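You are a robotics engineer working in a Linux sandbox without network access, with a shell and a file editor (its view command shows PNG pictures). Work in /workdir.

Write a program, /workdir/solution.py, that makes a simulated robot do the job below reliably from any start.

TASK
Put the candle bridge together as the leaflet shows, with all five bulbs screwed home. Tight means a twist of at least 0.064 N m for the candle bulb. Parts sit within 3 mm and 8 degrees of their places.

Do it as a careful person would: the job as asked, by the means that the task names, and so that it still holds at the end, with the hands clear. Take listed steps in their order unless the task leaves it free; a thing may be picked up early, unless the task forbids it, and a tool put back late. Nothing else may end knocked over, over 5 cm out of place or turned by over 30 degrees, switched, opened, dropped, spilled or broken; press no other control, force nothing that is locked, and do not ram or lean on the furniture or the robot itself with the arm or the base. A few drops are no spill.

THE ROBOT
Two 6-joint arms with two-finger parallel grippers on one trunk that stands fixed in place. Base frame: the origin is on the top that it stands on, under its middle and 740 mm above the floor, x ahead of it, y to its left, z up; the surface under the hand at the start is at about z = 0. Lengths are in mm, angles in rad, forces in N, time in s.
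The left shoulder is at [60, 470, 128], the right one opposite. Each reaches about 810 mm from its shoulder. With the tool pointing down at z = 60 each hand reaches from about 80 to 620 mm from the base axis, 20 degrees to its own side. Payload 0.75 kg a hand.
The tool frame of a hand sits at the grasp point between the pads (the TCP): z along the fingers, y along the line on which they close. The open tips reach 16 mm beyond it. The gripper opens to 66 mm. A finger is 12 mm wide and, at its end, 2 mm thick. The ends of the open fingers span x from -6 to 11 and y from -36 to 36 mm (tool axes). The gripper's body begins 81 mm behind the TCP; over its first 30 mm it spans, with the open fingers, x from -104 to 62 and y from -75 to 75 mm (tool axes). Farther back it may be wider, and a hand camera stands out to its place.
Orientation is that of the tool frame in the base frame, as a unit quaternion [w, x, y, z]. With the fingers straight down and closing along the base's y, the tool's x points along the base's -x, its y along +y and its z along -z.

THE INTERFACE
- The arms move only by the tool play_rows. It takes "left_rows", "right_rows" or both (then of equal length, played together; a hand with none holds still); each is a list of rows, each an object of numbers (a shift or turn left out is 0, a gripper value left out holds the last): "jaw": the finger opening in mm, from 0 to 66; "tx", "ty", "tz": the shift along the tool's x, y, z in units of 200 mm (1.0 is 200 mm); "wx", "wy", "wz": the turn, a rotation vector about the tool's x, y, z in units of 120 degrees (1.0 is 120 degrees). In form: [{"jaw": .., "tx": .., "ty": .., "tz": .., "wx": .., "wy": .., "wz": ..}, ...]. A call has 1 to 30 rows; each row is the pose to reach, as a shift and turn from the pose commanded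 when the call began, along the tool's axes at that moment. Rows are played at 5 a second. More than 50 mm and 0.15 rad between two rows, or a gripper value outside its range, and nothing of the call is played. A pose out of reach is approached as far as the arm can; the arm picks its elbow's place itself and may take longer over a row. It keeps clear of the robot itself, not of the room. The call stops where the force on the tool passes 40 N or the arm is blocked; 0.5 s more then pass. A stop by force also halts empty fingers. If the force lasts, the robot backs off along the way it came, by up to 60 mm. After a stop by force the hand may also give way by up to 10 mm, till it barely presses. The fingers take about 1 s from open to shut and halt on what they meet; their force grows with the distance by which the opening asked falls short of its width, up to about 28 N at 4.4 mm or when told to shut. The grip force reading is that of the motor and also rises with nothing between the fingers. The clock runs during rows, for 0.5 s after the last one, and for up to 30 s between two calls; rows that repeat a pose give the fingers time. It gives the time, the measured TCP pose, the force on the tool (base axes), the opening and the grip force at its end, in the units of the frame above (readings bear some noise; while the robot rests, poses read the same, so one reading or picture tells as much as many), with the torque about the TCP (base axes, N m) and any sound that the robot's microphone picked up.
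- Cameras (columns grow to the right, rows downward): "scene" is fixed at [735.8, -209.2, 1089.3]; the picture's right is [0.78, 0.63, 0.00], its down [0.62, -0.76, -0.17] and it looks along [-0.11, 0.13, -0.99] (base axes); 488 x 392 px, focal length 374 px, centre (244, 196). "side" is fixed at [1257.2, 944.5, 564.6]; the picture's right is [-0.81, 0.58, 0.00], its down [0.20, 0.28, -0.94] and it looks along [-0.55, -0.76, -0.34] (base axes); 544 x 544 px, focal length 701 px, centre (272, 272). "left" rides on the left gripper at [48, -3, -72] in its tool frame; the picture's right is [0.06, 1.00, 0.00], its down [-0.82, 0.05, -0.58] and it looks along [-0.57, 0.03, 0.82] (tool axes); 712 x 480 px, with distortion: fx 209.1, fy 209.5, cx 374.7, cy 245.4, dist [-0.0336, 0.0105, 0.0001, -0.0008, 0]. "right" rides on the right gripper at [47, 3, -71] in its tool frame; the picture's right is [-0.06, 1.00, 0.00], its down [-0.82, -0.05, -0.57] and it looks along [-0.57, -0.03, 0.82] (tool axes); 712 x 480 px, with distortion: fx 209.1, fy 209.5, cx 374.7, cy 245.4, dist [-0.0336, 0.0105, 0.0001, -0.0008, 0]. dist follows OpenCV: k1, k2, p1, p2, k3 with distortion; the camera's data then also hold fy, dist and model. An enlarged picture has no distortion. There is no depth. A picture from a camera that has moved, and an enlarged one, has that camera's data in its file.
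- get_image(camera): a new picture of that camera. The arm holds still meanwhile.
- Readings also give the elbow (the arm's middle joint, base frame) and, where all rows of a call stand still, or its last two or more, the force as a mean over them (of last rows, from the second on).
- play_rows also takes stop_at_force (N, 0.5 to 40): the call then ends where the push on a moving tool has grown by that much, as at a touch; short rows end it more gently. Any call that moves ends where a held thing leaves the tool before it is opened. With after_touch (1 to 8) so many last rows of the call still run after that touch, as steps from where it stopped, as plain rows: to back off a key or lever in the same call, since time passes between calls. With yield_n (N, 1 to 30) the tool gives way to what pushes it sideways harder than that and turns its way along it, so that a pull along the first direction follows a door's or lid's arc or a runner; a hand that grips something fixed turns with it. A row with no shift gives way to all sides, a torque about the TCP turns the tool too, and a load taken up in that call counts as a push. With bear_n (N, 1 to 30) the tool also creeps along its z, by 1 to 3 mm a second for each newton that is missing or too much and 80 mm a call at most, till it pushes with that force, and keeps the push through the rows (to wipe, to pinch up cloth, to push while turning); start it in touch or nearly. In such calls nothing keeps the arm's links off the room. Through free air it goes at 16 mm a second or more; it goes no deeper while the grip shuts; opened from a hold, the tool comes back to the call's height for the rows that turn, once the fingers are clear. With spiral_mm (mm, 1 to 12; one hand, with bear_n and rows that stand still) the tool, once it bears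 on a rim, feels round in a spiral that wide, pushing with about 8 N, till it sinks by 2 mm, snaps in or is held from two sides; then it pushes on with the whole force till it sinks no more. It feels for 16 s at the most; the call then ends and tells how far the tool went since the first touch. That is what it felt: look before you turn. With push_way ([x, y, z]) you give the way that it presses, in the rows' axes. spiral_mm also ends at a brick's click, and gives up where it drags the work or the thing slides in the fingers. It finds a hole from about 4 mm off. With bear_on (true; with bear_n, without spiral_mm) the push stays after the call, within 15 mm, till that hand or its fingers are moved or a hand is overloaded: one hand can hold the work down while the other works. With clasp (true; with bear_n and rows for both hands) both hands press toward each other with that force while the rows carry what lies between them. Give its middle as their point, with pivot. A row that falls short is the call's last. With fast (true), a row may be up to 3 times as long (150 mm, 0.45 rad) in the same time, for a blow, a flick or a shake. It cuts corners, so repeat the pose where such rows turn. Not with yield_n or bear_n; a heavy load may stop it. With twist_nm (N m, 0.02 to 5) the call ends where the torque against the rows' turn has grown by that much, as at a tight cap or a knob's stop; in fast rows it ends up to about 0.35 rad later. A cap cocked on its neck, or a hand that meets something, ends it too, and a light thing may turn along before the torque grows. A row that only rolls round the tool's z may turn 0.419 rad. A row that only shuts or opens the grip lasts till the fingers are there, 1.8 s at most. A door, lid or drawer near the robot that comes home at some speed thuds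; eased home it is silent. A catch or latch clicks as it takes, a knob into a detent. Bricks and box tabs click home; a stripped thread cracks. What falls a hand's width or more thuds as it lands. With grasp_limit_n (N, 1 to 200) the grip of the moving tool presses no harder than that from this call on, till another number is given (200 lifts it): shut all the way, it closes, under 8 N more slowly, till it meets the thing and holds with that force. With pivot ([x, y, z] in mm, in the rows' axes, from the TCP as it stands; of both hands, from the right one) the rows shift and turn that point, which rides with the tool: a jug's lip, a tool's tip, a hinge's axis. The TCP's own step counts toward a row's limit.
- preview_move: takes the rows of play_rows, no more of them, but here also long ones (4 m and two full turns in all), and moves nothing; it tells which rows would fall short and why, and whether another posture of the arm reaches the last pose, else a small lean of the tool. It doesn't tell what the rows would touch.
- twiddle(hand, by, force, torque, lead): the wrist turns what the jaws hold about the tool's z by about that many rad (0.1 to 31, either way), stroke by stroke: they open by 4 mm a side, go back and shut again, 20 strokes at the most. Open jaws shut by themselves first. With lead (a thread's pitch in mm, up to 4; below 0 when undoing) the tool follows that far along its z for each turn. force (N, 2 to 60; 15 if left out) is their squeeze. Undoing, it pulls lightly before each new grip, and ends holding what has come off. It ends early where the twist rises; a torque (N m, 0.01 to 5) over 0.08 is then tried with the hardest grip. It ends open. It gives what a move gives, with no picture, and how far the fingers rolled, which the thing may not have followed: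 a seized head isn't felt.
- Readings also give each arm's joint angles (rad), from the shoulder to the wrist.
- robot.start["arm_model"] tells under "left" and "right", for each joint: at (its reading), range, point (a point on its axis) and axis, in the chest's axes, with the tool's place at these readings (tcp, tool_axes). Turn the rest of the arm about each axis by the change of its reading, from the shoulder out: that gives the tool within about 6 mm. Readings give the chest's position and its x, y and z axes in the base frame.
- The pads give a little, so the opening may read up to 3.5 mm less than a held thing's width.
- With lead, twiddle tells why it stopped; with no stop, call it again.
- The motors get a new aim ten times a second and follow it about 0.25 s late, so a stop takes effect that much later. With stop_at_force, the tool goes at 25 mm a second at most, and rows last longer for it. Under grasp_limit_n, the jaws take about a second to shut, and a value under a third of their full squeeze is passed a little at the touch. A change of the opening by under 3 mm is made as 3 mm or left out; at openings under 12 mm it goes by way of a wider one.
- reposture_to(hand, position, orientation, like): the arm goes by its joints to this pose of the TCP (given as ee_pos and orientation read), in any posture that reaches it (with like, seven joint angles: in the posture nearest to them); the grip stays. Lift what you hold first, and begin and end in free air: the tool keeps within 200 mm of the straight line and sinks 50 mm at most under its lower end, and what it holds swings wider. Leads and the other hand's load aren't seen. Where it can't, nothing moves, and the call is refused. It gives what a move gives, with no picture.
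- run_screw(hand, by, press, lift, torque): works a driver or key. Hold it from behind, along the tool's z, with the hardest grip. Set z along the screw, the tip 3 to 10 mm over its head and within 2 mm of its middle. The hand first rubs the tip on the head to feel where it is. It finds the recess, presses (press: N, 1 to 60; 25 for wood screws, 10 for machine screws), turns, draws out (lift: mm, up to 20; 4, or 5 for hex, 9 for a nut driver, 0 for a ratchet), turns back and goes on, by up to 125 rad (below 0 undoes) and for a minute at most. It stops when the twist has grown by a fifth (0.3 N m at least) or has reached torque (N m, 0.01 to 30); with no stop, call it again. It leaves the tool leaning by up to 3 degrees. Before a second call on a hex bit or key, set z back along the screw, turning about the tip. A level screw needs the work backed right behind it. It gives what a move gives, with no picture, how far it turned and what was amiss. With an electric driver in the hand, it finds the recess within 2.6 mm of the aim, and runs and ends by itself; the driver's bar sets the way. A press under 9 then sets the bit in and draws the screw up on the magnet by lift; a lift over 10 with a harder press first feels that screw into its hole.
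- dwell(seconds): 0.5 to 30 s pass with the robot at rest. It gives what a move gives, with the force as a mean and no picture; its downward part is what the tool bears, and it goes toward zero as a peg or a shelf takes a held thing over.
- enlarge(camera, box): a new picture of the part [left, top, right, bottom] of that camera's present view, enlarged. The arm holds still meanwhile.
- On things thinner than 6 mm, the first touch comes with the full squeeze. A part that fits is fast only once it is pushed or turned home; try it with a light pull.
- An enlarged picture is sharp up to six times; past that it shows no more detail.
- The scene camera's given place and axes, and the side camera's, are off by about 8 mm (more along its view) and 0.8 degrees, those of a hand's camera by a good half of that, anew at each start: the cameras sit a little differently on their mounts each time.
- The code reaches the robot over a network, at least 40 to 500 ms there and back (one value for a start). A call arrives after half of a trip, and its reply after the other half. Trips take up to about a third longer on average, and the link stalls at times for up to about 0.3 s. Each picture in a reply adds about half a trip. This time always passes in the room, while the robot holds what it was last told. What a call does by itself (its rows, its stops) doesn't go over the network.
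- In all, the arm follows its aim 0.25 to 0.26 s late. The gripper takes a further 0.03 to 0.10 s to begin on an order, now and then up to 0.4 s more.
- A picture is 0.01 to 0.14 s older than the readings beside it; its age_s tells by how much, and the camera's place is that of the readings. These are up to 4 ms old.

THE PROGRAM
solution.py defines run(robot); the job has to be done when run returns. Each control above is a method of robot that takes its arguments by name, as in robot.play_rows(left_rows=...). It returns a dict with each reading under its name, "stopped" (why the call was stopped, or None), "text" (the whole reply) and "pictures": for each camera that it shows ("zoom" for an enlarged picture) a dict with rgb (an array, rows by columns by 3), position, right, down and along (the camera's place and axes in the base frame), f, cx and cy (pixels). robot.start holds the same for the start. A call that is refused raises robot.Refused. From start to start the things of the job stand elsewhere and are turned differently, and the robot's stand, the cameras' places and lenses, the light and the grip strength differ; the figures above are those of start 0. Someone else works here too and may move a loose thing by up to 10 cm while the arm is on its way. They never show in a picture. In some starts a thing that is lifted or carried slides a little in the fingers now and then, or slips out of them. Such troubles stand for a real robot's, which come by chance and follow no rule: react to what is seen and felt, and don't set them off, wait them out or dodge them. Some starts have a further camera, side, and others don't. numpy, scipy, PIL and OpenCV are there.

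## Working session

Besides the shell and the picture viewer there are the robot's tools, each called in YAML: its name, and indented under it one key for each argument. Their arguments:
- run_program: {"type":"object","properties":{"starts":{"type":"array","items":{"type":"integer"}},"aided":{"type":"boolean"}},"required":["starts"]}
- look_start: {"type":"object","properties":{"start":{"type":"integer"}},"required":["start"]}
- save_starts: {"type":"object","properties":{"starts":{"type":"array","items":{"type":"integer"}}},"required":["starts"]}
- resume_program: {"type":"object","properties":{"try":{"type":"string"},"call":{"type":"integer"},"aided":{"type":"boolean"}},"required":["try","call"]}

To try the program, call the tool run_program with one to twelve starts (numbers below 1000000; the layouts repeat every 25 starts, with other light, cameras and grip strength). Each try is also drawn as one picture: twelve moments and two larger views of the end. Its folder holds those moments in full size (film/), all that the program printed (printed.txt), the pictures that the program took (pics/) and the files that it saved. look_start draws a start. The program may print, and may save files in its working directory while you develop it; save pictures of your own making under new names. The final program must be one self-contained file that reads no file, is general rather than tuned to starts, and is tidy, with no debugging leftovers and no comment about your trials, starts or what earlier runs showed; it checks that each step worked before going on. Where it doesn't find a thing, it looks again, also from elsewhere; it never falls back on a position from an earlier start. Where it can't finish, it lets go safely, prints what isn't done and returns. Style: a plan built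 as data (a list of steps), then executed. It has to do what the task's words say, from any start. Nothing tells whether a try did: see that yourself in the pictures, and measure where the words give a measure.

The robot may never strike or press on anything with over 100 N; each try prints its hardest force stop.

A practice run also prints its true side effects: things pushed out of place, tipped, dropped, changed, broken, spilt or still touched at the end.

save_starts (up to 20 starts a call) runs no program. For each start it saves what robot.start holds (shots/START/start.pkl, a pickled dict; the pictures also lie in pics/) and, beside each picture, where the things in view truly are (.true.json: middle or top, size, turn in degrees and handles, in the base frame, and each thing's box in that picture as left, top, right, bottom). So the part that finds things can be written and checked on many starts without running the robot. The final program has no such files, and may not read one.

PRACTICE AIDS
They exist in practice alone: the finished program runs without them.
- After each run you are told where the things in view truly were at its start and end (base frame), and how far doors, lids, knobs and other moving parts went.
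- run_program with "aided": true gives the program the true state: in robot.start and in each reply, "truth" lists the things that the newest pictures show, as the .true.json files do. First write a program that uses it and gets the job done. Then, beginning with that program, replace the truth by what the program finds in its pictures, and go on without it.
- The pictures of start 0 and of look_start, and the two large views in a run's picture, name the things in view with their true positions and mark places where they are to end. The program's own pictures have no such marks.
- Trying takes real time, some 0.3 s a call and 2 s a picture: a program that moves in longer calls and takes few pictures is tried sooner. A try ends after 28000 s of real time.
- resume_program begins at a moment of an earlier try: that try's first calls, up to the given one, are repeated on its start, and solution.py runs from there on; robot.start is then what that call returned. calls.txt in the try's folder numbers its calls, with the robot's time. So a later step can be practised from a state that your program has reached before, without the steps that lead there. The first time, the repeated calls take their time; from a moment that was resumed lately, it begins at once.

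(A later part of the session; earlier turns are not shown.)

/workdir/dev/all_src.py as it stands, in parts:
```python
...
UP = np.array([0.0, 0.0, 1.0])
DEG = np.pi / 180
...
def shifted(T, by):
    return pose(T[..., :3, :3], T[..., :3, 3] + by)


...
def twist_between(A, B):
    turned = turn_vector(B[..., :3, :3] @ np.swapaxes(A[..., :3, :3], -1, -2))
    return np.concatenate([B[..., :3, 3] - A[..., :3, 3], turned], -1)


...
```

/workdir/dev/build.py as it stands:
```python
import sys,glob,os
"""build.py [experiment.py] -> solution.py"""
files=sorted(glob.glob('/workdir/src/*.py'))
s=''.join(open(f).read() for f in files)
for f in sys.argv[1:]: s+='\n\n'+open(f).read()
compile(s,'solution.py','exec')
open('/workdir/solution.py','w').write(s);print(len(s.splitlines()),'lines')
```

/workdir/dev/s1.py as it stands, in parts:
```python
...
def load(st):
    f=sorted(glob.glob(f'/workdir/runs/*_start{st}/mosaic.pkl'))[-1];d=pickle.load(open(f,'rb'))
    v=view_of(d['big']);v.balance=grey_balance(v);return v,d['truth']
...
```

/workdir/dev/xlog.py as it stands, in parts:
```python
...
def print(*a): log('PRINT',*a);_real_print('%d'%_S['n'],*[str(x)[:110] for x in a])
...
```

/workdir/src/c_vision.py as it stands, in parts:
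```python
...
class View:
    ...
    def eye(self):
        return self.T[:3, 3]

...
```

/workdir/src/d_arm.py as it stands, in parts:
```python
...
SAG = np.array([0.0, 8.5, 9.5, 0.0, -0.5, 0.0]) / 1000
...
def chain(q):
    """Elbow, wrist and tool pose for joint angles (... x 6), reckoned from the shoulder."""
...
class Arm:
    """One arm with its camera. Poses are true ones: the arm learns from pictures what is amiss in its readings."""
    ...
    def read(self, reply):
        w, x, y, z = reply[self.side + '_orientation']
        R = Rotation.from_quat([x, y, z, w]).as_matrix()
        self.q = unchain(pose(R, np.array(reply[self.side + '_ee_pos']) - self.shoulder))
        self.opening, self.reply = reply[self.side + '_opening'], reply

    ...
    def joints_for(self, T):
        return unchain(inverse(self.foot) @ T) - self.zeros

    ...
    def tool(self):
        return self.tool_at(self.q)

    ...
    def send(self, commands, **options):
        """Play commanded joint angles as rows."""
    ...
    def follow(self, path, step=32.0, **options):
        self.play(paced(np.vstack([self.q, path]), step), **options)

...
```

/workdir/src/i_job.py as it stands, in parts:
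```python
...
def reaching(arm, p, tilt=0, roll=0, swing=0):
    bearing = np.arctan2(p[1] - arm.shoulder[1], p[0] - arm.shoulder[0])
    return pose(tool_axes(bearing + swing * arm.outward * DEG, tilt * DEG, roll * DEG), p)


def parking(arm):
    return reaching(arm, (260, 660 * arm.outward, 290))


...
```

```bash
cd /workdir/dev; cat > r2.py <<'E'
from lib import *
np.set_printoptions(precision=1,suppress=True,linewidth=200)
L=pickle.load(open('../runs/021_start0/L.pkl','rb'))
D={'left':[], 'right':[]}
last=None
for side,tag,t,c,q,j,p,o,F,T in L:
    j=np.array(j)[[0,1,3,4,5,6]]
    D[side].append(np.r_[q,j])
for side in D:
    A=np.array(D[side]);print(side,A[0]);
    for k in range(6):
        s=np.sign(np.corrcoef(A[:,k],A[:,6+k])[0,1]);d=A[:,k]-s*A[:,6+k];print(k,s,'%.4f'%d.mean(),'%.2f'%(d.std()*1000))
for side,tag,t,c,q,j,p,o,F,T in L:
    if last is None or tag=='far': last=(c,q)
    print(side[0],'%-13s'%tag,np.int_(np.round((c-last[0])*1000)),(q-c)*1000,(chain(q)[2]-chain(c)[2])[:3,3]);last=(c,q)
E
python3 r2.py
```

```text
left [-0.6  0.3  1.2 -0.   1.4  0.   0.6  0.3  1.2  0.   1.4 -0. ]
0 -1.0 -0.0002 0.69
1 1.0 -0.0001 0.90
2 1.0 0.0005 1.31
3 -1.0 0.0001 1.08
4 1.0 -0.0010 1.27
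5 -1.0 -0.0009 1.10
right [0.8 0.3 1.5 0.  0.3 0.3 0.8 0.3 1.5 0.  0.3 0.3]
0 1.0 0.0000 0.79
1 1.0 -0.0002 0.78
2 1.0 0.0002 1.12
3 1.0 -0.0006 3.89
4 1.0 -0.0009 1.47
5 1.0 0.0014 4.16
l far           [0 0 0 0 0 0] [ 5.7 14.8  6.9 -4.8 -0.1  7.9] [ 0.9  1.7 -9.7]
l step 0.06 4   [-30  30  30  30 -30 -30] [ 4.5 -2.9 -1.7 -6.8  3.1  2.9] [0.1 1.  1.9]
l step 0.06 4   [ 60 -60 -60 -60  60  60] [-10.8  25.9   6.8   6.3   2.   -9.3] [ -1.3  -4.  -15.3]
l step 0.06 4   [-60  60  60  60 -60 -60] [ 2.9 -2.3 -9.6 -2.9  5.2  3.5] [1.1 0.3 4.2]
l step 0.06 4   [ 60   0 -60 -60  60   0] [-7.3  3.7  4.7  6.3  4.2  0.8] [-2.5 -1.3 -3.6]
l step 0.06 4   [-60 -60  60  60 -60  60] [  2.8  24.3  -7.7  -0.8   6.8 -11.3] [ 2.4 -0.2 -9.7]
l step 0.06 4   [ 60  60 -60 -60  60 -60] [-0.8 -3.  13.3 -0.  -1.3  6.4] [-2.3  0.9 -2.9]
l step 0.04 2   [-50 -10  10  10 -10  50] [ 7.6  7.1  3.5 -3.5  1.8 -6. ] [ 1.4  2.8 -4.8]
l step 0.04 2   [ 40 -40  40  40 -40 -40] [-4.8 23.4 -6.6 -4.7  5.2  2.3] [ 0.1 -3.9 -9.6]
l step 0.04 2   [-40  40 -40 -40  40  40] [-1.1 -1.1  9.4  6.6  2.6 -9.7] [-1.5  1.9 -2.8]
l step 0.04 2   [  0 -40  40  40   0   0] [-0.8 24.3 -7.8 -3.8  5.5 -5.3] [ 1.3 -2.2 -9.5]
l step 0.04 2   [ 40  40 -40 -40 -40 -40] [-7.6 -6.5 17.7  2.8  2.9 -1.3] [-5.4 -0.5 -3. ]
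l step 0.04 2   [-40 -40  40  40  40  40] [  0.5  17.6  -0.   -1.4  -1.3 -12.4] [ 1.4 -0.9 -8.6]
l step 0.04 4   [ 40   0 -40   0 -40 -40] [-3.8 14.4 19.2 -1.9 -2.4  2.3] [ -2.5  -1.1 -13.9]
l step 0.04 4   [-40  40  40 -40  40  40] [ 3.5 -7.7  5.8  1.2 -5.4 -5. ] [0.6 1.9 2. ]
l step 0.04 4   [ 40 -40 -40  40 -40 -40] [-2.3 11.5 29.2 -3.7 -5.7  5.9] [ -3.5  -0.  -15.8]
l step 0.04 4   [-40   0  40 -40   0   0] [ 6.3 11.4 -0.4  3.2 -2.2  0. ] [ 3.3  2.3 -5.4]
l step 0.04 4   [ 40  40 -40  40  40  40] [-4.9 -2.7 20.2 -3.2 -9.2 -7. ] [-3.5 -1.4 -5.2]
l step 0.04 4   [-40 -40  40 -40 -40 -40] [  4.3  25.3 -10.3   1.6  10.2   6.3] [ 3.   0.9 -9.5]
l step 0.04 8   [40  0  0  0  0 40] [-4.3 22.6 -3.5  0.7  2.2 -8.4] [  0.7  -2.8 -10.1]
l step 0.04 8   [-40  40 -40  40  40 -40] [ 8.4 -3.1 16.3 -3.9 -4.4  4.4] [-0.1  4.2 -3.9]
l step 0.04 8   [ 40 -40  40 -40 -40  40] [-6.6 22.4 -3.6  2.4  4.9 -9. ] [ -0.2  -3.2 -10.1]
l step 0.04 8   [-40   0 -40   0   0   0] [ 3.8 19.  11.4  2.1  2.7 -6.3] [  0.7   2.3 -13.7]
l step 0.04 8   [ 40  40  40  40  40 -40] [-2.8 -4.8  3.6 -3.7 -6.1  7.1] [-1.  -1.9  1.3]
l step 0.04 8   [-40 -40 -40 -40 -40  40] [ 5.4 21.8 15.3  4.4  1.  -4.8] [  1.3   3.4 -16.4]
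l step 0.025 1  [32 33  8 32  8 -8] [-2.5 -3.2  8.4 -2.7 -4.2  1.4] [-1.8 -1.  -1.1]
l step 0.025 1  [-25 -25  25 -25  25 -25] [ 2.7 19.5  2.9  4.8 -6.8  4.6] [  3.2   0.6 -10.4]
l step 0.025 1  [ 25  25 -25  25 -25  25] [-6.1  4.5 11.6  0.1  2.2 -7.4] [-3.5 -1.4 -6.4]
l step 0.025 1  [  0 -25  25 -25   0   0] [-4.8 26.3 -7.2  3.8 -0.7 -6. ] [  2.1  -3.3 -10.6]
l step 0.025 1  [-25  25 -25  25  25 -25] [ 0.9  1.  15.7  0.1 -3.5 -0.9] [-1.5  1.6 -5.8]
l step 0.025 1  [ 25 -25  25 -25 -25  25] [ -7.2  22.7  -0.1   7.4   0.9 -11.3] [  0.2  -2.7 -11.3]
l step 0.025 2  [-25  25 -25   0   0   0] [ 5.7  1.4 11.4  2.8  0.6 -5.9] [ 0.1  4.  -4.7]
l step 0.025 2  [ 25 -25  25  25  25 -25] [-3.9 19.9  2.4  0.4 -4.2  2.6] [  0.6  -2.6 -10.5]
l step 0.025 2  [-25  25 -25 -25 -25  25] [ -2.7  -3.2  16.6   6.4   0.3 -12.1] [-2.9  1.8 -4.2]
l step 0.025 2  [ 0  0  0 25 25  0] [-2.5 -2.9 15.3 -4.8 -8.8 -7.3] [-2.3 -1.1 -3.5]
l step 0.025 2  [ 25 -25  25 -25 -25 -25] [-5.3 17.3  3.7  3.3 -1.4  1.9] [-0.3 -2.2 -9.8]
l step 0.025 2  [-25  25 -25  25  25  25] [ 5.3 -3.4 13.3 -2.9 -1.2 -8.5] [-0.9  3.1 -2.9]
l step 0.018 1  [  3 -22  21  -4  -4 -22] [ 1.8 17.7 -6.4 -0.3  4.7 11.2] [ 1.9 -0.2 -6.8]
l step 0.018 1  [ 18  18 -18 -18 -18  18] [-4.9 -1.4 12.6  3.1  4.2 -6.5] [-3.7  0.2 -3.9]
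l step 0.018 1  [-18 -18  18  18  18 -18] [ 4.9 17.8 -5.2 -0.1  3.4  5.9] [ 2.8  1.1 -7.2]
l step 0.018 1  [  0   0 -18   0   0  18] [ 4.3 17.5 12.9  2.3  6.7 -2.7] [ -0.5   3.4 -13.4]
l step 0.018 1  [ 18  18  18 -18 -18 -18] [-6.5 -1.  -7.2  7.3  8.7  5.1] [-1.3 -1.3  2.6]
l step 0.018 1  [-18 -18 -18  18  18  18] [  5.4  17.3  11.6  -4.8  -0.5 -11.2] [  0.4   1.8 -12.6]
l step 0.012 1  [  3  15  15 -15 -15  -3] [-0.5  1.1 -0.9  7.4  1.9 -6.5] [ 0.6  1.1 -0.3]
l step 0.012 1  [ 12 -12 -12  12  12 -12] [-6.  13.6 10.9 -4.7  2.4  3.2] [ -3.2  -2.5 -10.6]
l step 0.012 1  [-12  12  12 -12 -12  12] [ 6.6  0.8  3.   0.7  3.1 -3.2] [ 1.   3.5 -1.5]
l step 0.012 1  [12  0  0 12 12  0] [-3.5  0.6  5.8 -0.1 -1.9 -0.3] [-1.5 -1.1 -2.2]
l step 0.012 1  [-12 -12 -12 -12 -12 -12] [ 8.2 14.  12.2  0.7  6.5  2.1] [  0.3   4.8 -11.5]
l step 0.012 1  [12 12 12 12 12 12] [ -3.3  -0.1  15.3  -1.1 -11.2  -8.4] [-1.6 -1.2 -4.7]
l dither 6      [-8 -4 -3 -5 -8 -4] [ 3.   3.3 18.7  0.1 -5.1  1. ] [-1.1  2.5 -7.8]
l dither 6      [ 4 -2 -6 -2  3 -1] [-1.7  6.1 12.8  3.3 -0.2  1.8] [-1.7  0.8 -7.4]
l dither 6      [-4  1  6 -4  1  3] [ 1.6  5.4 10.7  0.3 -2.6  0.6] [-0.4  1.3 -6.3]
l dither 6      [ 2  2 -3  1 -1 -5] [-0.8  5.6  5.   1.9  7.8 -1.2] [-1.7  1.1 -4.9]
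l dither 6      [-4  0  3  3  0  3] [-2.5  4.  12.   3.5  2.  -5.8] [-2.3  0.8 -6.2]
l dither 6      [ 3 -3  1 -5  0 -1] [-4.4  6.2 15.2  1.   1.4 -2.5] [-3.3 -0.2 -8.3]
l dither 4      [ 3  0 -1 10  2 -3] [-0.9  8.4  2.9 -3.8  4.3 -0.3] [-1.2 -0.6 -5.4]
l dither 4      [-5  1 -3 -1 -1  3] [ 3.2  5.8  5.2  1.6  0.1 -3.3] [ 0.6  1.9 -4.7]
l dither 4      [  4   4  -4 -10   2   8] [-0.8  0.6 12.4 -0.6 -0.7 -4. ] [-2.1  0.7 -4.5]
l dither 4      [-5 -6  4  9 -3 -7] [ 3.   8.9  6.9 -1.3  2.6  3.3] [-0.2  1.6 -6.9]
l dither 4      [ 0  2 -2 -5  6 -1] [ 2.8  8.6  5.3  0.2  6.7 -2.3] [-0.6  2.1 -6.4]
l dither 4      [ 2  1  4  0 -2 -2] [ 1.   7.4  5.9  0.9  1.8 -0.4] [-0.4  1.  -5.8]
l dither 9      [-2 -2  4  0 -2 -5] [-0.3  7.2  5.8  2.4  0.6 -1.2] [-0.4  0.6 -5.6]
l dither 9      [ 1  2 -3  6  5  7] [ 3.3  5.3  5.5 -1.2  1.2  0.5] [ 0.1  1.6 -4.6]
l dither 9      [ 2 -1 -2 -7 -3 -2] [-0.7  9.9 12.   1.6 -1.3 -2.9] [-1.   0.7 -9. ]
l dither 9      [ 1  1 -3 14  0 -2] [-1.5  9.3  5.9  1.7 -2.5 -2.1] [-0.1 -0.4 -6.5]
l dither 9      [ -1  -2   6  -6 -11   4] [-1.   5.9 11.6 -0.4 -2.9  0.8] [-1.3  0.1 -6.8]
l dither 9      [ 1 -2  2  3  5  1] [ 2.3  7.3 10.3  2.9  2.6  3.8] [-0.6  2.4 -7.3]
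r far           [0 0 0 0 0 0] [ -4.6  -1.9   1.8  10.5   0.9 -10. ] [ 1.1 -1.9  0.2]
r step 0.06 4   [ 30  30 -30  30  30  30] [-2.3  0.7 18.  -3.6 -3.  -1.1] [-1.1 -3.6 -8. ]
r step 0.06 4   [-60 -60  60 -60 -60 -60] [ 4.9 20.1  6.8  6.7  0.   5.5] [ -2.4   2.3 -15.1]
r step 0.06 4   [ 60  60 -60  60  60  60] [-2.6 -9.1 27.9 -2.6 -3.1 -2.2] [-2.7 -5.6 -6.5]
r step 0.06 4   [-60   0  60   0   0 -60] [ 4.1 -3.8 10.5 12.7 -4.4 -5.4] [-3.7  0.9 -1.6]
r step 0.06 4   [ 60 -60 -60 -60 -60  60] [ -2.9  18.3  31.4 -10.9  -6.9  15.6] [ -0.5  -4.  -24.4]
r step 0.06 4   [-60  60  60  60  60 -60] [ 7.4 -6.4  4.1 -8.5 -0.1 14.3] [-3.5  1.9  2. ]
r step 0.04 2   [ 50 -50 -50 -10 -50  50] [  6.2  16.6  28.  -16.3   3.2  16.1] [ -5.1  -1.3 -23.4]
r step 0.04 2   [-40  40  40 -40  40 -40] [ 4.6 -3.3  8.5  7.1 -6.1 -0.7] [-3.2  1.4 -0.9]
r step 0.04 2   [ 40 -40 -40  40 -40  40] [ 0.2 22.  14.9 -4.5 11.9  0.7] [ -1.6  -1.8 -22.2]
r step 0.04 2   [  0   0   0   0  40 -40] [  0.5  20.8  15.1 -21.5   2.7  30.7] [ -0.4  -2.  -19.8]
r step 0.04 2   [-40  40  40 -40 -40  40] [  2.4  -5.1   7.6  15.    0.7 -12. ] [-3.   0.2 -0.4]
r step 0.04 2   [ 40 -40 -40  40  40 -40] [-3.6 27.2 13.1 -3.9  6.4  6.9] [  0.8  -2.6 -23.3]
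r step 0.04 4   [  0  40  40 -40   0  40] [-1.9 -0.9  2.2 -1.5  1.3  4.3] [ 0.4 -1.4 -0.7]
r step 0.04 4   [-40 -40 -40  40 -40 -40] [  9.4  27.8  15.3 -19.    3.8  23.7] [ -4.1   2.4 -24.5]
r step 0.04 4   [ 40  40  40 -40  40  40] [ -6.8  -8.   18.2   8.1 -15.1  -6.5] [ 0.8 -4.3 -0.9]
r step 0.04 4   [  0 -40 -40   0 -40 -40] [-2.7 19.6 28.2  5.3 -2.2  1.6] [ -1.5  -3.6 -24.4]
r step 0.04 4   [-40  40  40  40  40  40] [  9.4  -2.4   2.6 -13.9   2.   15.3] [-4.   2.7 -0.1]
r step 0.04 4   [ 40 -40 -40 -40 -40 -40] [-4.6 21.1 20.3  4.   7.5  0.7] [ -0.2  -4.  -23.4]
r step 0.04 8   [-40   0  40   0  40  40] [ 8.1 18.7  5.7 -9.  -4.7  9.8] [ -2.7   3.3 -12.9]
r step 0.04 8   [ 40  40 -40  40 -40 -40] [ -4.2  -4.9  23.8 -14.7   1.4  22.8] [-1.1 -6.2 -8. ]
r step 0.04 8   [-40 -40  40 -40  40  40] [ 6.6 24.9 -1.1  4.2  4.7 -3.5] [ -2.2   3.7 -15.1]
r step 0.04 8   [  0   0   0  40 -40   0] [  6.   20.8   8.6 -10.5   8.1  18.3] [ -3.2   1.2 -17.7]
r step 0.04 8   [ 40  40 -40 -40  40 -40] [-4.6 -1.  20.8 -1.  -8.3 10. ] [-0.3 -4.4 -7.3]
r step 0.04 8   [-40 -40  40  40 -40  40] [ 5.1 21.9  5.1 -4.7  1.5  4.7] [ -1.9   2.1 -15.7]
r step 0.025 1  [  8  33 -32  -8  33  -8] [-2.8 -2.7 16.4  7.3  3.1 -0.6] [-1.9 -3.6 -6.2]
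r step 0.025 1  [ 25 -25  25 -25 -25 -25] [-7.5 23.2  0.1 15.3  5.  -7.7] [  3.2  -1.9 -14.8]
r step 0.025 1  [-25  25 -25  25  25  25] [ 5.8 -2.6 18.2 -2.4  3.3  2.5] [-5.4 -0.7 -7.1]
r step 0.025 1  [  0   0  25 -25 -25 -25] [ 4.3 -1.8  2.4  8.6  5.7 -1.4] [-3.1  1.3 -0.9]
r step 0.025 1  [ 25 -25 -25  25  25  25] [-3.8 23.4 16.2  2.1  4.  -4.1] [  0.   -3.1 -22. ]
r step 0.025 1  [-25  25  25 -25 -25 -25] [ 8.1 -1.6  0.2  2.3  5.3 11.8] [-4.1  3.   0. ]
r step 0.025 2  [ 25 -25 -25   0  25  25] [-5.5 23.4 19.9  0.4 -2.1 -1. ] [  0.8  -3.9 -22.7]
r step 0.025 2  [-25  25  25  25 -25 -25] [-1.  -2.6  3.5  7.5  1.7 -5.7] [-0.7 -0.8 -0.3]
r step 0.025 2  [ 25 -25 -25 -25  25  25] [-3.9 22.1 17.4 -0.2  1.1 -1.6] [  0.2  -3.2 -21.3]
r step 0.025 2  [-25   0  25   0   0 -25] [ 2.3 23.6  7.   3.4 -5.9  0.5] [ -0.7   1.5 -16.3]
r step 0.025 2  [ 25  25 -25  25 -25  25] [ -5.7  -1.8  17.5  11.7   1.9 -12.6] [-0.6 -4.7 -7.1]
r step 0.025 2  [-25 -25  25 -25  25 -25] [ 9.  22.2  8.4 -9.3 -6.7 17.4] [ -3.2   3.6 -15.9]
r step 0.018 1  [21  4 -4 22 -4 22] [ -1.   17.8  12.3 -12.9   5.   14.7] [ -0.5  -2.6 -17. ]
r step 0.018 1  [-18  18 -18 -18 -18 -18] [ 6.9  0.  15.6 -4.  11.3 12.8] [-5.9 -0.5 -8.9]
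r step 0.018 1  [ 18 -18  18  18  18  18] [-5.9 18.9  3.4 -4.2 -3.4 -3.9] [  3.3  -2.1 -12.3]
r step 0.018 1  [-18  18 -18 -18 -18 -18] [ 7.5 -0.9 25.1 -2.3 -0.9 14.3] [ -6.7  -0.6 -10.6]
r step 0.018 1  [ 18 -18  18  18  18  18] [-4.9 18.1  3.4 -3.  -5.1  0.6] [  2.9  -1.5 -11.6]
r step 0.018 1  [-18  18 -18 -18 -18 -18] [ 7.8  0.4 24.5 -7.8 -2.8 16.4] [ -6.3  -0.4 -10.8]
r step 0.012 1  [15 -3  3  3  3  3] [ -3.8   3.7  19.7 -22.4  -4.4  21.7] [  0.3  -4.9 -10.3]
r step 0.012 1  [-12 -12  12  12  12  12] [ 7.7 14.8  8.5 -4.  -1.   4.9] [ -3.7   2.5 -12.5]
r step 0.012 1  [ 12  12 -12 -12 -12 -12] [ -4.7   2.9  20.8  16.4   3.2 -11.5] [ -1.8  -4.5 -11.6]
r step 0.012 1  [-12 -12   0   0   0   0] [ 7.3 14.7 20.4  5.7  1.  -3.4] [ -5.7   0.9 -18.2]
r step 0.012 1  [12 12 12 12 12 12] [ -0.6   3.    6.4 -21.6   3.8  27.4] [ 0.1 -2.3 -5.3]
r step 0.012 1  [-12 -12 -12 -12 -12 -12] [ 10.4  14.1  10.8 -13.3  11.7  19.1] [ -5.7   1.9 -15.3]
r dither 6      [5 3 6 7 5 3] [ 3.8 10.8  5.3  1.6  2.7  0.4] [-2.2  1.1 -9.4]
r dither 6      [ 2 -1  0 -1  3  0] [ 1.8 12.1 11.1  6.1  3.6 -1.3] [ -2.4  -0.4 -12.9]
r dither 6      [ 9  2 -2  3 -3 -3] [ -0.8   8.9  16.  -11.    3.   14.5] [ -1.3  -3.  -13. ]
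r dither 6      [-10   4  -1  -1   1   3] [ 3.4  8.9  5.9 -9.3  7.9 14.1] [-2.2 -0.1 -9.3]
r dither 6      [ 4 -1  5 -1  0  0] [  0.3   9.7  22.6 -12.8  -1.6  15.4] [ -2.4  -3.3 -15.6]
r dither 6      [-5 -1 -4 -3  0  1] [  4.   10.6  14.7  15.7  -1.1 -13.9] [ -4.    0.7 -12.7]
r dither 4      [ 5  0  6  0 -3  0] [ 0.3  9.6 13.6 -9.6 -3.1 11.7] [ -1.1  -1.7 -11.4]
r dither 4      [-8  5 -5  0  0  0] [ 5.8  4.7 17.9  1.7 -1.5  3.1] [ -4.8   0.1 -10.6]
r dither 4      [ 4 -6  3  5  3  3] [ 0.5 10.6  8.6 -9.3  6.  11.2] [ -1.1  -1.5 -11.2]
r dither 4      [  2   6 -10  -3  -3   0] [-0.9  4.2 10.1  3.9  1.4  3.8] [-1.1 -1.6 -7.3]
r dither 4      [ 0 -5  4 -2  6 -2] [  2.1  10.1   6.4 -16.9  -3.6  20.9] [-0.4 -0.  -8.4]
r dither 4      [ 1 -1  5 -2 -1 -1] [ 1.4  9.2 10.2  7.6  2.3 -8.5] [ -2.2  -0.4 -10.5]
r dither 9      [-3  1  1  5 -5  3] [  2.7   9.5   8.3 -21.2   3.7  21.7] [ -1.3  -0.9 -10. ]
r dither 9      [-1  4 -8 -6  5  2] [  2.2   5.   13.4 -19.3  -2.6  22.9] [-1.6 -1.4 -8.6]
r dither 9      [ 6 -4  7  1 -2 -3] [ 0.1 12.3  6.4  7.2  8.2  0.6] [ -1.4  -0.8 -11.6]
r dither 9      [-3  2 -3  2  0 -5] [ 1.4 10.6 21.6  3.4 -4.6  3.5] [ -3.1  -1.7 -15.3]
r dither 9      [ 0 -6 -1 -1  7  0] [ 0.9 10.1 12.7 14.1 -2.9 -8.3] [ -2.1  -0.2 -11.3]
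r dither 9      [  1   1  -5   4 -10   4] [-0.  10.8  9.7 -3.8  0.3  4.6] [ -0.7  -1.1 -11. ]
```

```bash
cd /workdir/dev; cat > x9.py <<'E'
import pickle
np.set_printoptions(precision=1,suppress=True,linewidth=200)
PL=np.array([5,11,11,4,3,6.5])/1000
def run(robot):
    L=[];rng=np.random.default_rng(1);arms={s:Arm(robot,s) for s in('left','right')}
    for s in arms: arms[s].follow(arms[s].joints_for(parking(arms[s]))[None])
    for side,p,tilt,roll,sw in (('left',(424,92,190),12,0,0),('left',(430,250,120),0,60,0),('left',(424,10,190),88,170,30),('right',(475,-33,150),55,0,0),('right',(424,-150,170),35,90,20)):
        a=arms[side];a.read(a.reply)
        T=reaching(a,p,tilt,roll,sw)
        a.follow(a.joints_for(shifted(T,90*UP))[None]);a.follow(a.joints_for(shifted(T,12*UP))[None]);print(side,a.q)
        for rows,kick in ((3,2.4),(5,2.4)):
            q=a.joints_for(T);d=a.joints_for(shifted(T,10*UP))-q;s=np.where(d>=0,1,-1);off=np.zeros(3);out=[]
            def cycle(extra):
                cmd=lambda z:a.joints_for(shifted(T,off+z*UP))-SAG-s*PL
                top=cmd(10)+kick*s*PL
                r=[(a.command+top)/2,top,cmd(10)]+[cmd(z) for z in np.linspace(10,0,rows)[1:]]
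                if extra: r+=[cmd(-z) for z in np.arange(1,int(np.ceil(extra/10*(rows-1)))+1)*10/(rows-1)]
                a.send(np.array(r),fast=True);return a.tool[:3,3]-T[:3,3]
            for k in range(5):
                m=cycle(0);off-=m*(1 if k==0 else .7);out.append(m)
            print(' ',rows,*out,'| deep',cycle(5),cycle(5),cycle(10),cycle(10),'|',cycle(0),twist_between(T,a.tool)[3:]/DEG)
        a.follow(a.joints_for(shifted(T,90*UP))[None])
        if p[1]==10: a.follow(a.joints_for(parking(a))[None])
E
python3 build.py x9.py
```

```text
2236 lines
```

run_program:
  starts: [0]

```text
start 0: the program ran to its end; ended at 291 s after 119 calls; force stops 0; side effects: none; picture: runs/022_start0/film.png
truly, at the start (base frame, mm): candle bridge middle [460.0, 0.0, 79.0], turned 90.0 degrees; drip cup middle [662.0, -250.0, 15.0], turned 31.0 degrees; candle sleeve middle [343.0, -444.0, 10.0], turned 150.0 degrees; drip cup middle [584.0, -248.0, 14.0], turned 147.0 degrees; candle sleeve middle [579.0, -375.0, 42.0], turned 90.0 degrees; drip cup middle [515.0, -300.0, 18.0], turned 90.0 degrees; candle sleeve middle [480.0, -230.0, 28.0], turned -3.0 degrees; drip cup middle [423.0, -284.0, 18.0], turned -152.0 degrees; candle sleeve middle [423.0, -350.0, 42.0], turned 176.0 degrees; drip cup middle [309.0, -228.0, 6.0], turned -8.0 degrees; candle sleeve middle [314.0, -366.0, 30.0], turned 178.0 degrees; wooden tree middle [582.0, 207.0, 24.0], turned 65.0 degrees; wooden tree middle [561.0, 294.0, 32.0], turned 88.0 degrees; wooden tree middle [532.0, 209.0, 9.0], turned -2.0 degrees; wooden tree middle [601.0, 244.0, 24.0], turned -101.0 degrees; candle bulb middle [642.0, 209.0, 9.0], turned 1.0 degrees
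truly, at the end (base frame, mm): candle bridge middle [460.0, 2.0, 79.0], turned 90.0 degrees; drip cup middle [662.0, -250.0, 15.0], turned 31.0 degrees; candle sleeve middle [343.0, -444.0, 10.0], turned 150.0 degrees; drip cup middle [584.0, -248.0, 14.0], turned 147.0 degrees; candle sleeve middle [579.0, -375.0, 42.0], turned 90.0 degrees; drip cup middle [515.0, -300.0, 18.0], turned 90.0 degrees; candle sleeve middle [480.0, -229.0, 26.0], turned 0.0 degrees; drip cup middle [423.0, -284.0, 18.0], turned -152.0 degrees; candle sleeve middle [423.0, -350.0, 42.0], turned 176.0 degrees; drip cup middle [309.0, -228.0, 6.0], turned -8.0 degrees; candle sleeve middle [314.0, -366.0, 30.0], turned 178.0 degrees; wooden tree middle [582.0, 207.0, 24.0], turned 65.0 degrees; wooden tree middle [561.0, 294.0, 32.0], turned 88.0 degrees; wooden tree middle [532.0, 209.0, 9.0], turned -2.0 degrees; wooden tree middle [601.0, 244.0, 24.0], turned -101.0 degrees; candle bulb middle [642.0, 209.0, 9.0], turned 1.0 degrees
left [-0.8  0.5  1.   0.   1.5  0. ]
  3 [-0.9  0.9 -1. ] [-0.4 -0.3 -0.6] [-0.5  0.1 -0.1] [-0.5  0.6 -1. ] [1.1 1.2 1. ] | deep [ 0.2 -1.6 -5.3] [-0.1 -1.6 -5.1] [-0.7 -1.2 -9.9] [-0.7 -0.5 -9.1] | [-1.1 -0.6  3.3] [ 0.1  0.1 -0.2]
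  5 [-1.5  1.1 -2. ] [-0.5  1.   0.6] [ 0.2 -0.2  2.9] [ 0.  -0.1 -0.6] [ 0.1 -0.4 -1.5] | deep [ 0.4 -0.4 -5.6] [ 0.4  0.4 -3.5] [ 0.6  0.2 -9.3] [ -0.2   0.7 -10.6] | [-0.  -0.2  0.9] [ 0.  -0.  -0.3]
left [-0.5  0.3  1.5 -0.   1.3  1. ]
  3 [-2.6  1.4 -0.5] [ 0.2 -1.2 -0.2] [-0.3 -1.   0.1] [ 1.2  0.4 -1.3] [-0.1  1.  -1.1] | deep [ 0.2 -0.1 -4.1] [ 0.7  0.4 -3.7] [ 0.3 -3.  -8.7] [ 0.9 -1.  -8.7] | [0.9 0.  2.4] [-0.2  0.2  0.1]
  5 [-1.2  0.1  0.3] [ 0.4 -0.6 -0.7] [-0.9  0.8 -1.4] [ 0.   0.1 -0.1] [ 0.1 -0.4  1.8] | deep [-0.1 -0.6 -5.6] [-0.3  0.1 -5.8] [ -0.9  -0.4 -10.8] [ -1.3   0.2 -11. ] | [ 0.   1.5 -0.4] [0.  0.3 0.3]
left [-1.1  0.4  1.7  2.1  0.9  0.6]
  3 [-0.4 -0.3 -3.1] [-0.7 -0.5  2.2] [0.3 0.8 1.6] [-0.2 -1.  -0.4] [-0.6  0.1  0.2] | deep [ 0.1 -1.  -6. ] [ 0.8 -1.2 -4.5] [  1.7   0.4 -10.2] [ 1.2 -0.  -9.6] | [ 1.6 -0.5 -0.5] [0.5 0.1 0.2]
  5 [-0.3 -0.8 -1.5] [-0.1 -0.5  0.1] [-0.6  0.1  1.3] [ 2.5  1.7 -0.1] [-2.  -1.4 -0.5] | deep [-1.5 -0.7 -5.8] [-0.7  0.  -5.6] [ 0.5  1.  -8.8] [  0.4   0.6 -10.3] | [-0.2  1.1 -0.5] [ 0.5 -0.2  0. ]
right [ 0.8  0.4  1.6  0.   0.2 -0. ]
  3 [ 0.5 -1.3 -1.3] [ 0.8 -0.9  1.2] [ 0.2 -1.1  0.1] [ 1.2 -0.9 -0.1] [ 1.3 -0.7  0.2] | deep [ 2.6 -0.8 -2.6] [ 3.4 -0.6 -3.7] [  2.3  -1.8 -12.3] [  1.   -1.2 -12. ] | [ 1.3  0.4 -2.1] [-0.6 -0.1 -0.2]
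  5 [ 0.1 -2.6 -4.1] [0.5 0.7 1.6] [0.1 0.4 0.9] [-0.6  0.  -0.2] [-0.3  0.5 -0.6] | deep [ 0.9  0.1 -3.5] [ 1.4  0.2 -3.6] [  1.5  -1.  -10. ] [ 1.1 -0.6 -9.5] | [0.7 0.4 0. ] [-0.6 -0.   0.3]
right [ 0.8  0.1  1.7 -0.4  0.8  2.2]
  3 [ 0.1 -1.7 -2.2] [-0.2 -0.1  0. ] [0.2 0.4 2.5] [ 1.5  1.  -1.1] [ 0.7 -0.5  0.2] | deep [-1.   0.5 -5.5] [-2.1 -0.4 -5.1] [-1.2  0.9 -8.9] [-1.8  1.8 -9. ] | [-0.8  0.5 -0.2] [-0.2  0.   0.1]
  5 [-0.2 -0.2 -1.2] [ 0.1 -0.9 -0.3] [ 0.8 -0.2  0.4] [-0.4 -0.8 -1.4] [0.2 1.5 0.8] | deep [-0.  -1.1 -5. ] [ 0.1  0.3 -6.3] [ 0.2  0.6 -9.4] [ -0.1   0.3 -10.2] | [-0.3  0.2 -0.3] [-0.2  0.2  0. ]
```

```bash
cd /workdir/dev; cat > r3.py <<'E'
from lib import *
np.set_printoptions(precision=2,suppress=True,linewidth=200)
L=pickle.load(open('../runs/021_start0/L.pkl','rb'))
def jac(q):
    T=chain(q)[2];return np.stack([twist_between(T,chain(q+1e-4*e)[2])/1e-4 for e in np.eye(6)],1)
for S in('left','right'):
    X=[];Y=[];M=[];last=None
    for side,tag,t,c,q,j,p,o,F,T in L:
        if side!=S: continue
        j=np.array(j)[[0,1,3,4,5,6]]*([-1,1,1,-1,1,-1] if side=='left' else 1)
        tau=jac(j).T@np.r_[np.array(F)/1000,T]
        X.append(tau);Y.append(c-j);M.append(j-(j if last is None else last));last=j
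    X=np.array(X);Y=np.array(Y)*1000;M=np.array(M)*1000
    for k in range(6):
        A=np.c_[X[:,k],np.ones(len(X))];b=np.linalg.lstsq(A,Y[:,k],rcond=None)[0]
        up=X[:48][M[:48,k]>6,k];dn=X[:48][M[:48,k]<-6,k]
        print(S,k,'mrad/Nm %.1f off %.1f resid %.2f'%(b[0],b[1],(Y[:,k]-A@b).std()),'sd y %.1f'%Y[:,k].std(),'up %.2f+-%.2f down %.2f+-%.2f'%(up.mean(),up.std(),dn.mean(),dn.std()), 'lag up %.1f+-%.1f dn %.1f+-%.1f'%(Y[:48][M[:48,k]>6,k].mean(),Y[:48][M[:48,k]>6,k].std(),Y[:48][M[:48,k]<-6,k].mean(),Y[:48][M[:48,k]<-6,k].std()))
    if S=='left':
        for x,y,m in list(zip(X,Y,M))[:30]: print(m.round(),y.round(),x)
E
python3 r3.py
```

```text
left 0 mrad/Nm -5.8 off 0.4 resid 4.06 sd y 4.4 up -0.10+-0.21 down 0.21+-0.28 lag up 4.9+-2.5 dn -3.8+-2.7
left 1 mrad/Nm -1.3 off -8.2 resid 9.35 sd y 9.4 up 0.16+-0.93 down 0.25+-0.75 lag up 2.3+-3.4 dn -21.6+-3.5
left 2 mrad/Nm -3.8 off -6.1 resid 5.52 sd y 8.1 up -1.82+-0.59 down 1.78+-0.77 lag up 2.2+-5.0 dn -14.0+-5.3
left 3 mrad/Nm -4.5 off -0.3 resid 3.31 sd y 3.4 up -0.00+-0.13 down 0.07+-0.11 lag up 2.7+-1.9 dn -3.6+-2.6
left 4 mrad/Nm 0.3 off -1.6 resid 3.95 sd y 4.0 up 0.16+-1.28 down -0.31+-1.04 lag up 1.2+-3.6 dn -3.8+-3.7
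left 5 mrad/Nm -71.1 off 1.0 resid 3.66 sd y 5.4 up -0.06+-0.02 down 0.07+-0.02 lag up 6.9+-2.3 dn -4.4+-2.2
[0. 0. 0. 0. 0. 0.] [ -6. -15.  -6.   4.   0.  -8.] [ 0.66 -0.36 -2.25  0.29 -1.69  0.02]
[-33.  11.  22.  29. -26. -35.] [-3.  4.  2.  5. -4. -3.] [ 0.05 -1.28 -1.02  0.01 -0.15  0.08]
[ 45. -30. -52. -47.  59.  49.] [ 12. -26.  -6.  -8.  -3.   8.] [-0.2   1.44  0.76 -0.04 -0.13 -0.03]
[-45.  32.  45.  49. -57. -49.] [-3.  2.  9.  3. -6. -3.] [ 0.86 -0.93 -0.97  0.33 -0.31  0.06]
[ 49.   7. -47. -50.  59.  -2.] [ 8. -5. -4. -7. -5. -1.] [-0.07  0.97  2.32  0.09  1.45  0.03]
[-49. -41.  47.  54. -56.  49.] [ -3. -24.   9.  -1.  -9.  10.] [ 0.27  0.2  -1.43  0.06 -1.33 -0.05]
[ 56.  34. -38. -60.  51. -42.] [  1.   2. -13.  -1.   0.  -8.] [-0.16  1.09  2.62  0.12  1.64  0.09]
[-42.   0.  -2.   7.  -5.  37.] [-7. -8. -1.  2. -5.  5.] [-0.12 -0.18 -0.21 -0.1  -0.04 -0.07]
[ 28. -25.  32.  37. -39. -30.] [  5. -23.   7.   5.  -6.  -5.] [-0.02 -0.65 -2.51 -0.   -1.73  0.05]
[-35.  16. -25. -28.  37.  28.] [ 0.  1. -8. -7. -3.  7.] [-0.01  0.87  2.4   0.04  1.57 -0.06]
[  0. -16.  26.  30.   2.   3.] [  0. -23.   6.   3.  -5.   4.] [-0.   -0.02 -2.04 -0.06 -1.67 -0.02]
[ 33.  11. -17. -33. -42. -34.] [  7.   6. -17.  -4.  -3.  -2.] [0.28 0.24 1.07 0.18 0.83 0.03]
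[-31. -14.  21.  34.  38.  29.] [ -2. -20.   2.   2.  -1.   9.] [-0.1  -0.43 -2.31 -0.13 -1.76 -0.06]
[ 34.  -4. -21.   0. -42. -28.] [  4. -16. -17.   2.   1.  -3.] [ 0.26  1.23  0.14  0.21 -0.41  0.08]
[-33.  18.  28. -34.  37.  32.] [-3.  6. -5. -4.  4.  5.] [ 0.13 -0.9  -0.73  0.09 -0.16 -0.02]
[ 35. -21. -18.  31. -40. -28.] [  2. -13. -27.   5.   4.  -7.] [-0.12  1.14  1.01 -0.03  0.33  0.04]
[-31.   0.  11. -33.   5.  -5.] [ -7. -13.   2.  -2.  -1.  -2.] [ 0.03 -0.47 -1.8   0.06 -1.3   0.03]
[ 28.  24. -19.  35.  32.  33.] [  5.   3. -19.   3.   7.   5.] [ 0.08  1.39  2.65 -0.08  1.49 -0.08]
[-30. -12.  12. -37. -23. -26.] [ -5. -25.   9.   0. -10.  -9.] [ 0.19 -0.35 -2.53  0.16 -1.9   0.07]
[31. -2.  5.  0. -5. 24.] [  4. -23.   4.   0.  -5.   7.] [-0.14  0.01 -1.54 -0.07 -1.33 -0.04]
[-27.  14. -21.  37.  33. -28.] [ -9.   3. -15.   3.   2.  -5.] [-0.18  0.59  2.24 -0.09  1.55  0.08]
[ 26. -14.  21. -35. -32.  28.] [  5. -23.   4.  -2.  -6.   7.] [-0.45  0.03 -1.97 -0.2  -1.6  -0.07]
[-32.  -3. -24.   2.  -1.   0.] [ -3. -20. -12.  -4.  -5.   7.] [-0.08  1.59  1.52 -0.07  0.46 -0.05]
[ 35.  15.  31.  33.  31. -24.] [ 2.  5. -3.  3.  4. -9.] [-0.3  -1.18 -1.16 -0.12 -0.38  0.04]
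[-33. -14. -26. -32. -35.  26.] [ -5. -21. -17.  -5.  -1.   5.] [ 0.5   1.42  0.97  0.19  0.16 -0.04]
[26.  9. -2. 23.  4.  0.] [ 2.  3. -7.  5.  3. -2.] [-0.36  0.23  1.16 -0.17  0.81  0.  ]
[-21.  -3.  21. -16.  21. -23.] [ -2. -19.  -3.  -4.   7.  -4.] [ 0.43 -0.15 -2.37  0.28 -1.96  0.1 ]
[ 18.  10. -15.  19. -16.  14.] [  5.  -4. -13.   2.  -2.   7.] [ 0.09  0.88  2.08 -0.09  1.37 -0.08]
[  0.  -2.   3. -19.   0.   2.] [  5. -27.   9.  -4.  -2.   5.] [ 0.05 -0.08 -2.13  0.07 -1.76  0.01]
[-19.  -1.  -2.  19.  21. -19.] [ -1.  -1. -14.   2.   2.  -1.] [0.24 0.98 2.15 0.1  1.32 0.07]
right 0 mrad/Nm -3.9 off -1.5 resid 4.57 sd y 4.9 up -0.33+-0.38 down 0.13+-0.40 lag up 3.5+-3.4 dn -5.9+-2.9
right 1 mrad/Nm -8.2 off -7.0 resid 6.65 sd y 10.2 up -0.65+-0.67 down 1.46+-0.61 lag up 3.6+-2.7 dn -22.0+-3.5
right 2 mrad/Nm -5.1 off -11.3 resid 4.94 sd y 7.7 up -1.13+-0.45 down 1.48+-0.30 lag up -5.2+-3.8 dn -20.0+-5.6
right 3 mrad/Nm -29.9 off 1.5 resid 9.07 sd y 9.3 up -0.04+-0.07 down 0.02+-0.08 lag up 4.2+-8.1 dn 1.0+-9.0
right 4 mrad/Nm -2.6 off -1.5 resid 4.92 sd y 5.1 up 0.07+-0.61 down 0.14+-0.63 lag up 0.6+-5.1 dn -3.8+-4.8
right 5 mrad/Nm -25.6 off -4.4 resid 9.50 sd y 9.6 up -0.03+-0.04 down 0.03+-0.03 lag up -4.5+-8.5 dn -4.7+-10.5
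```

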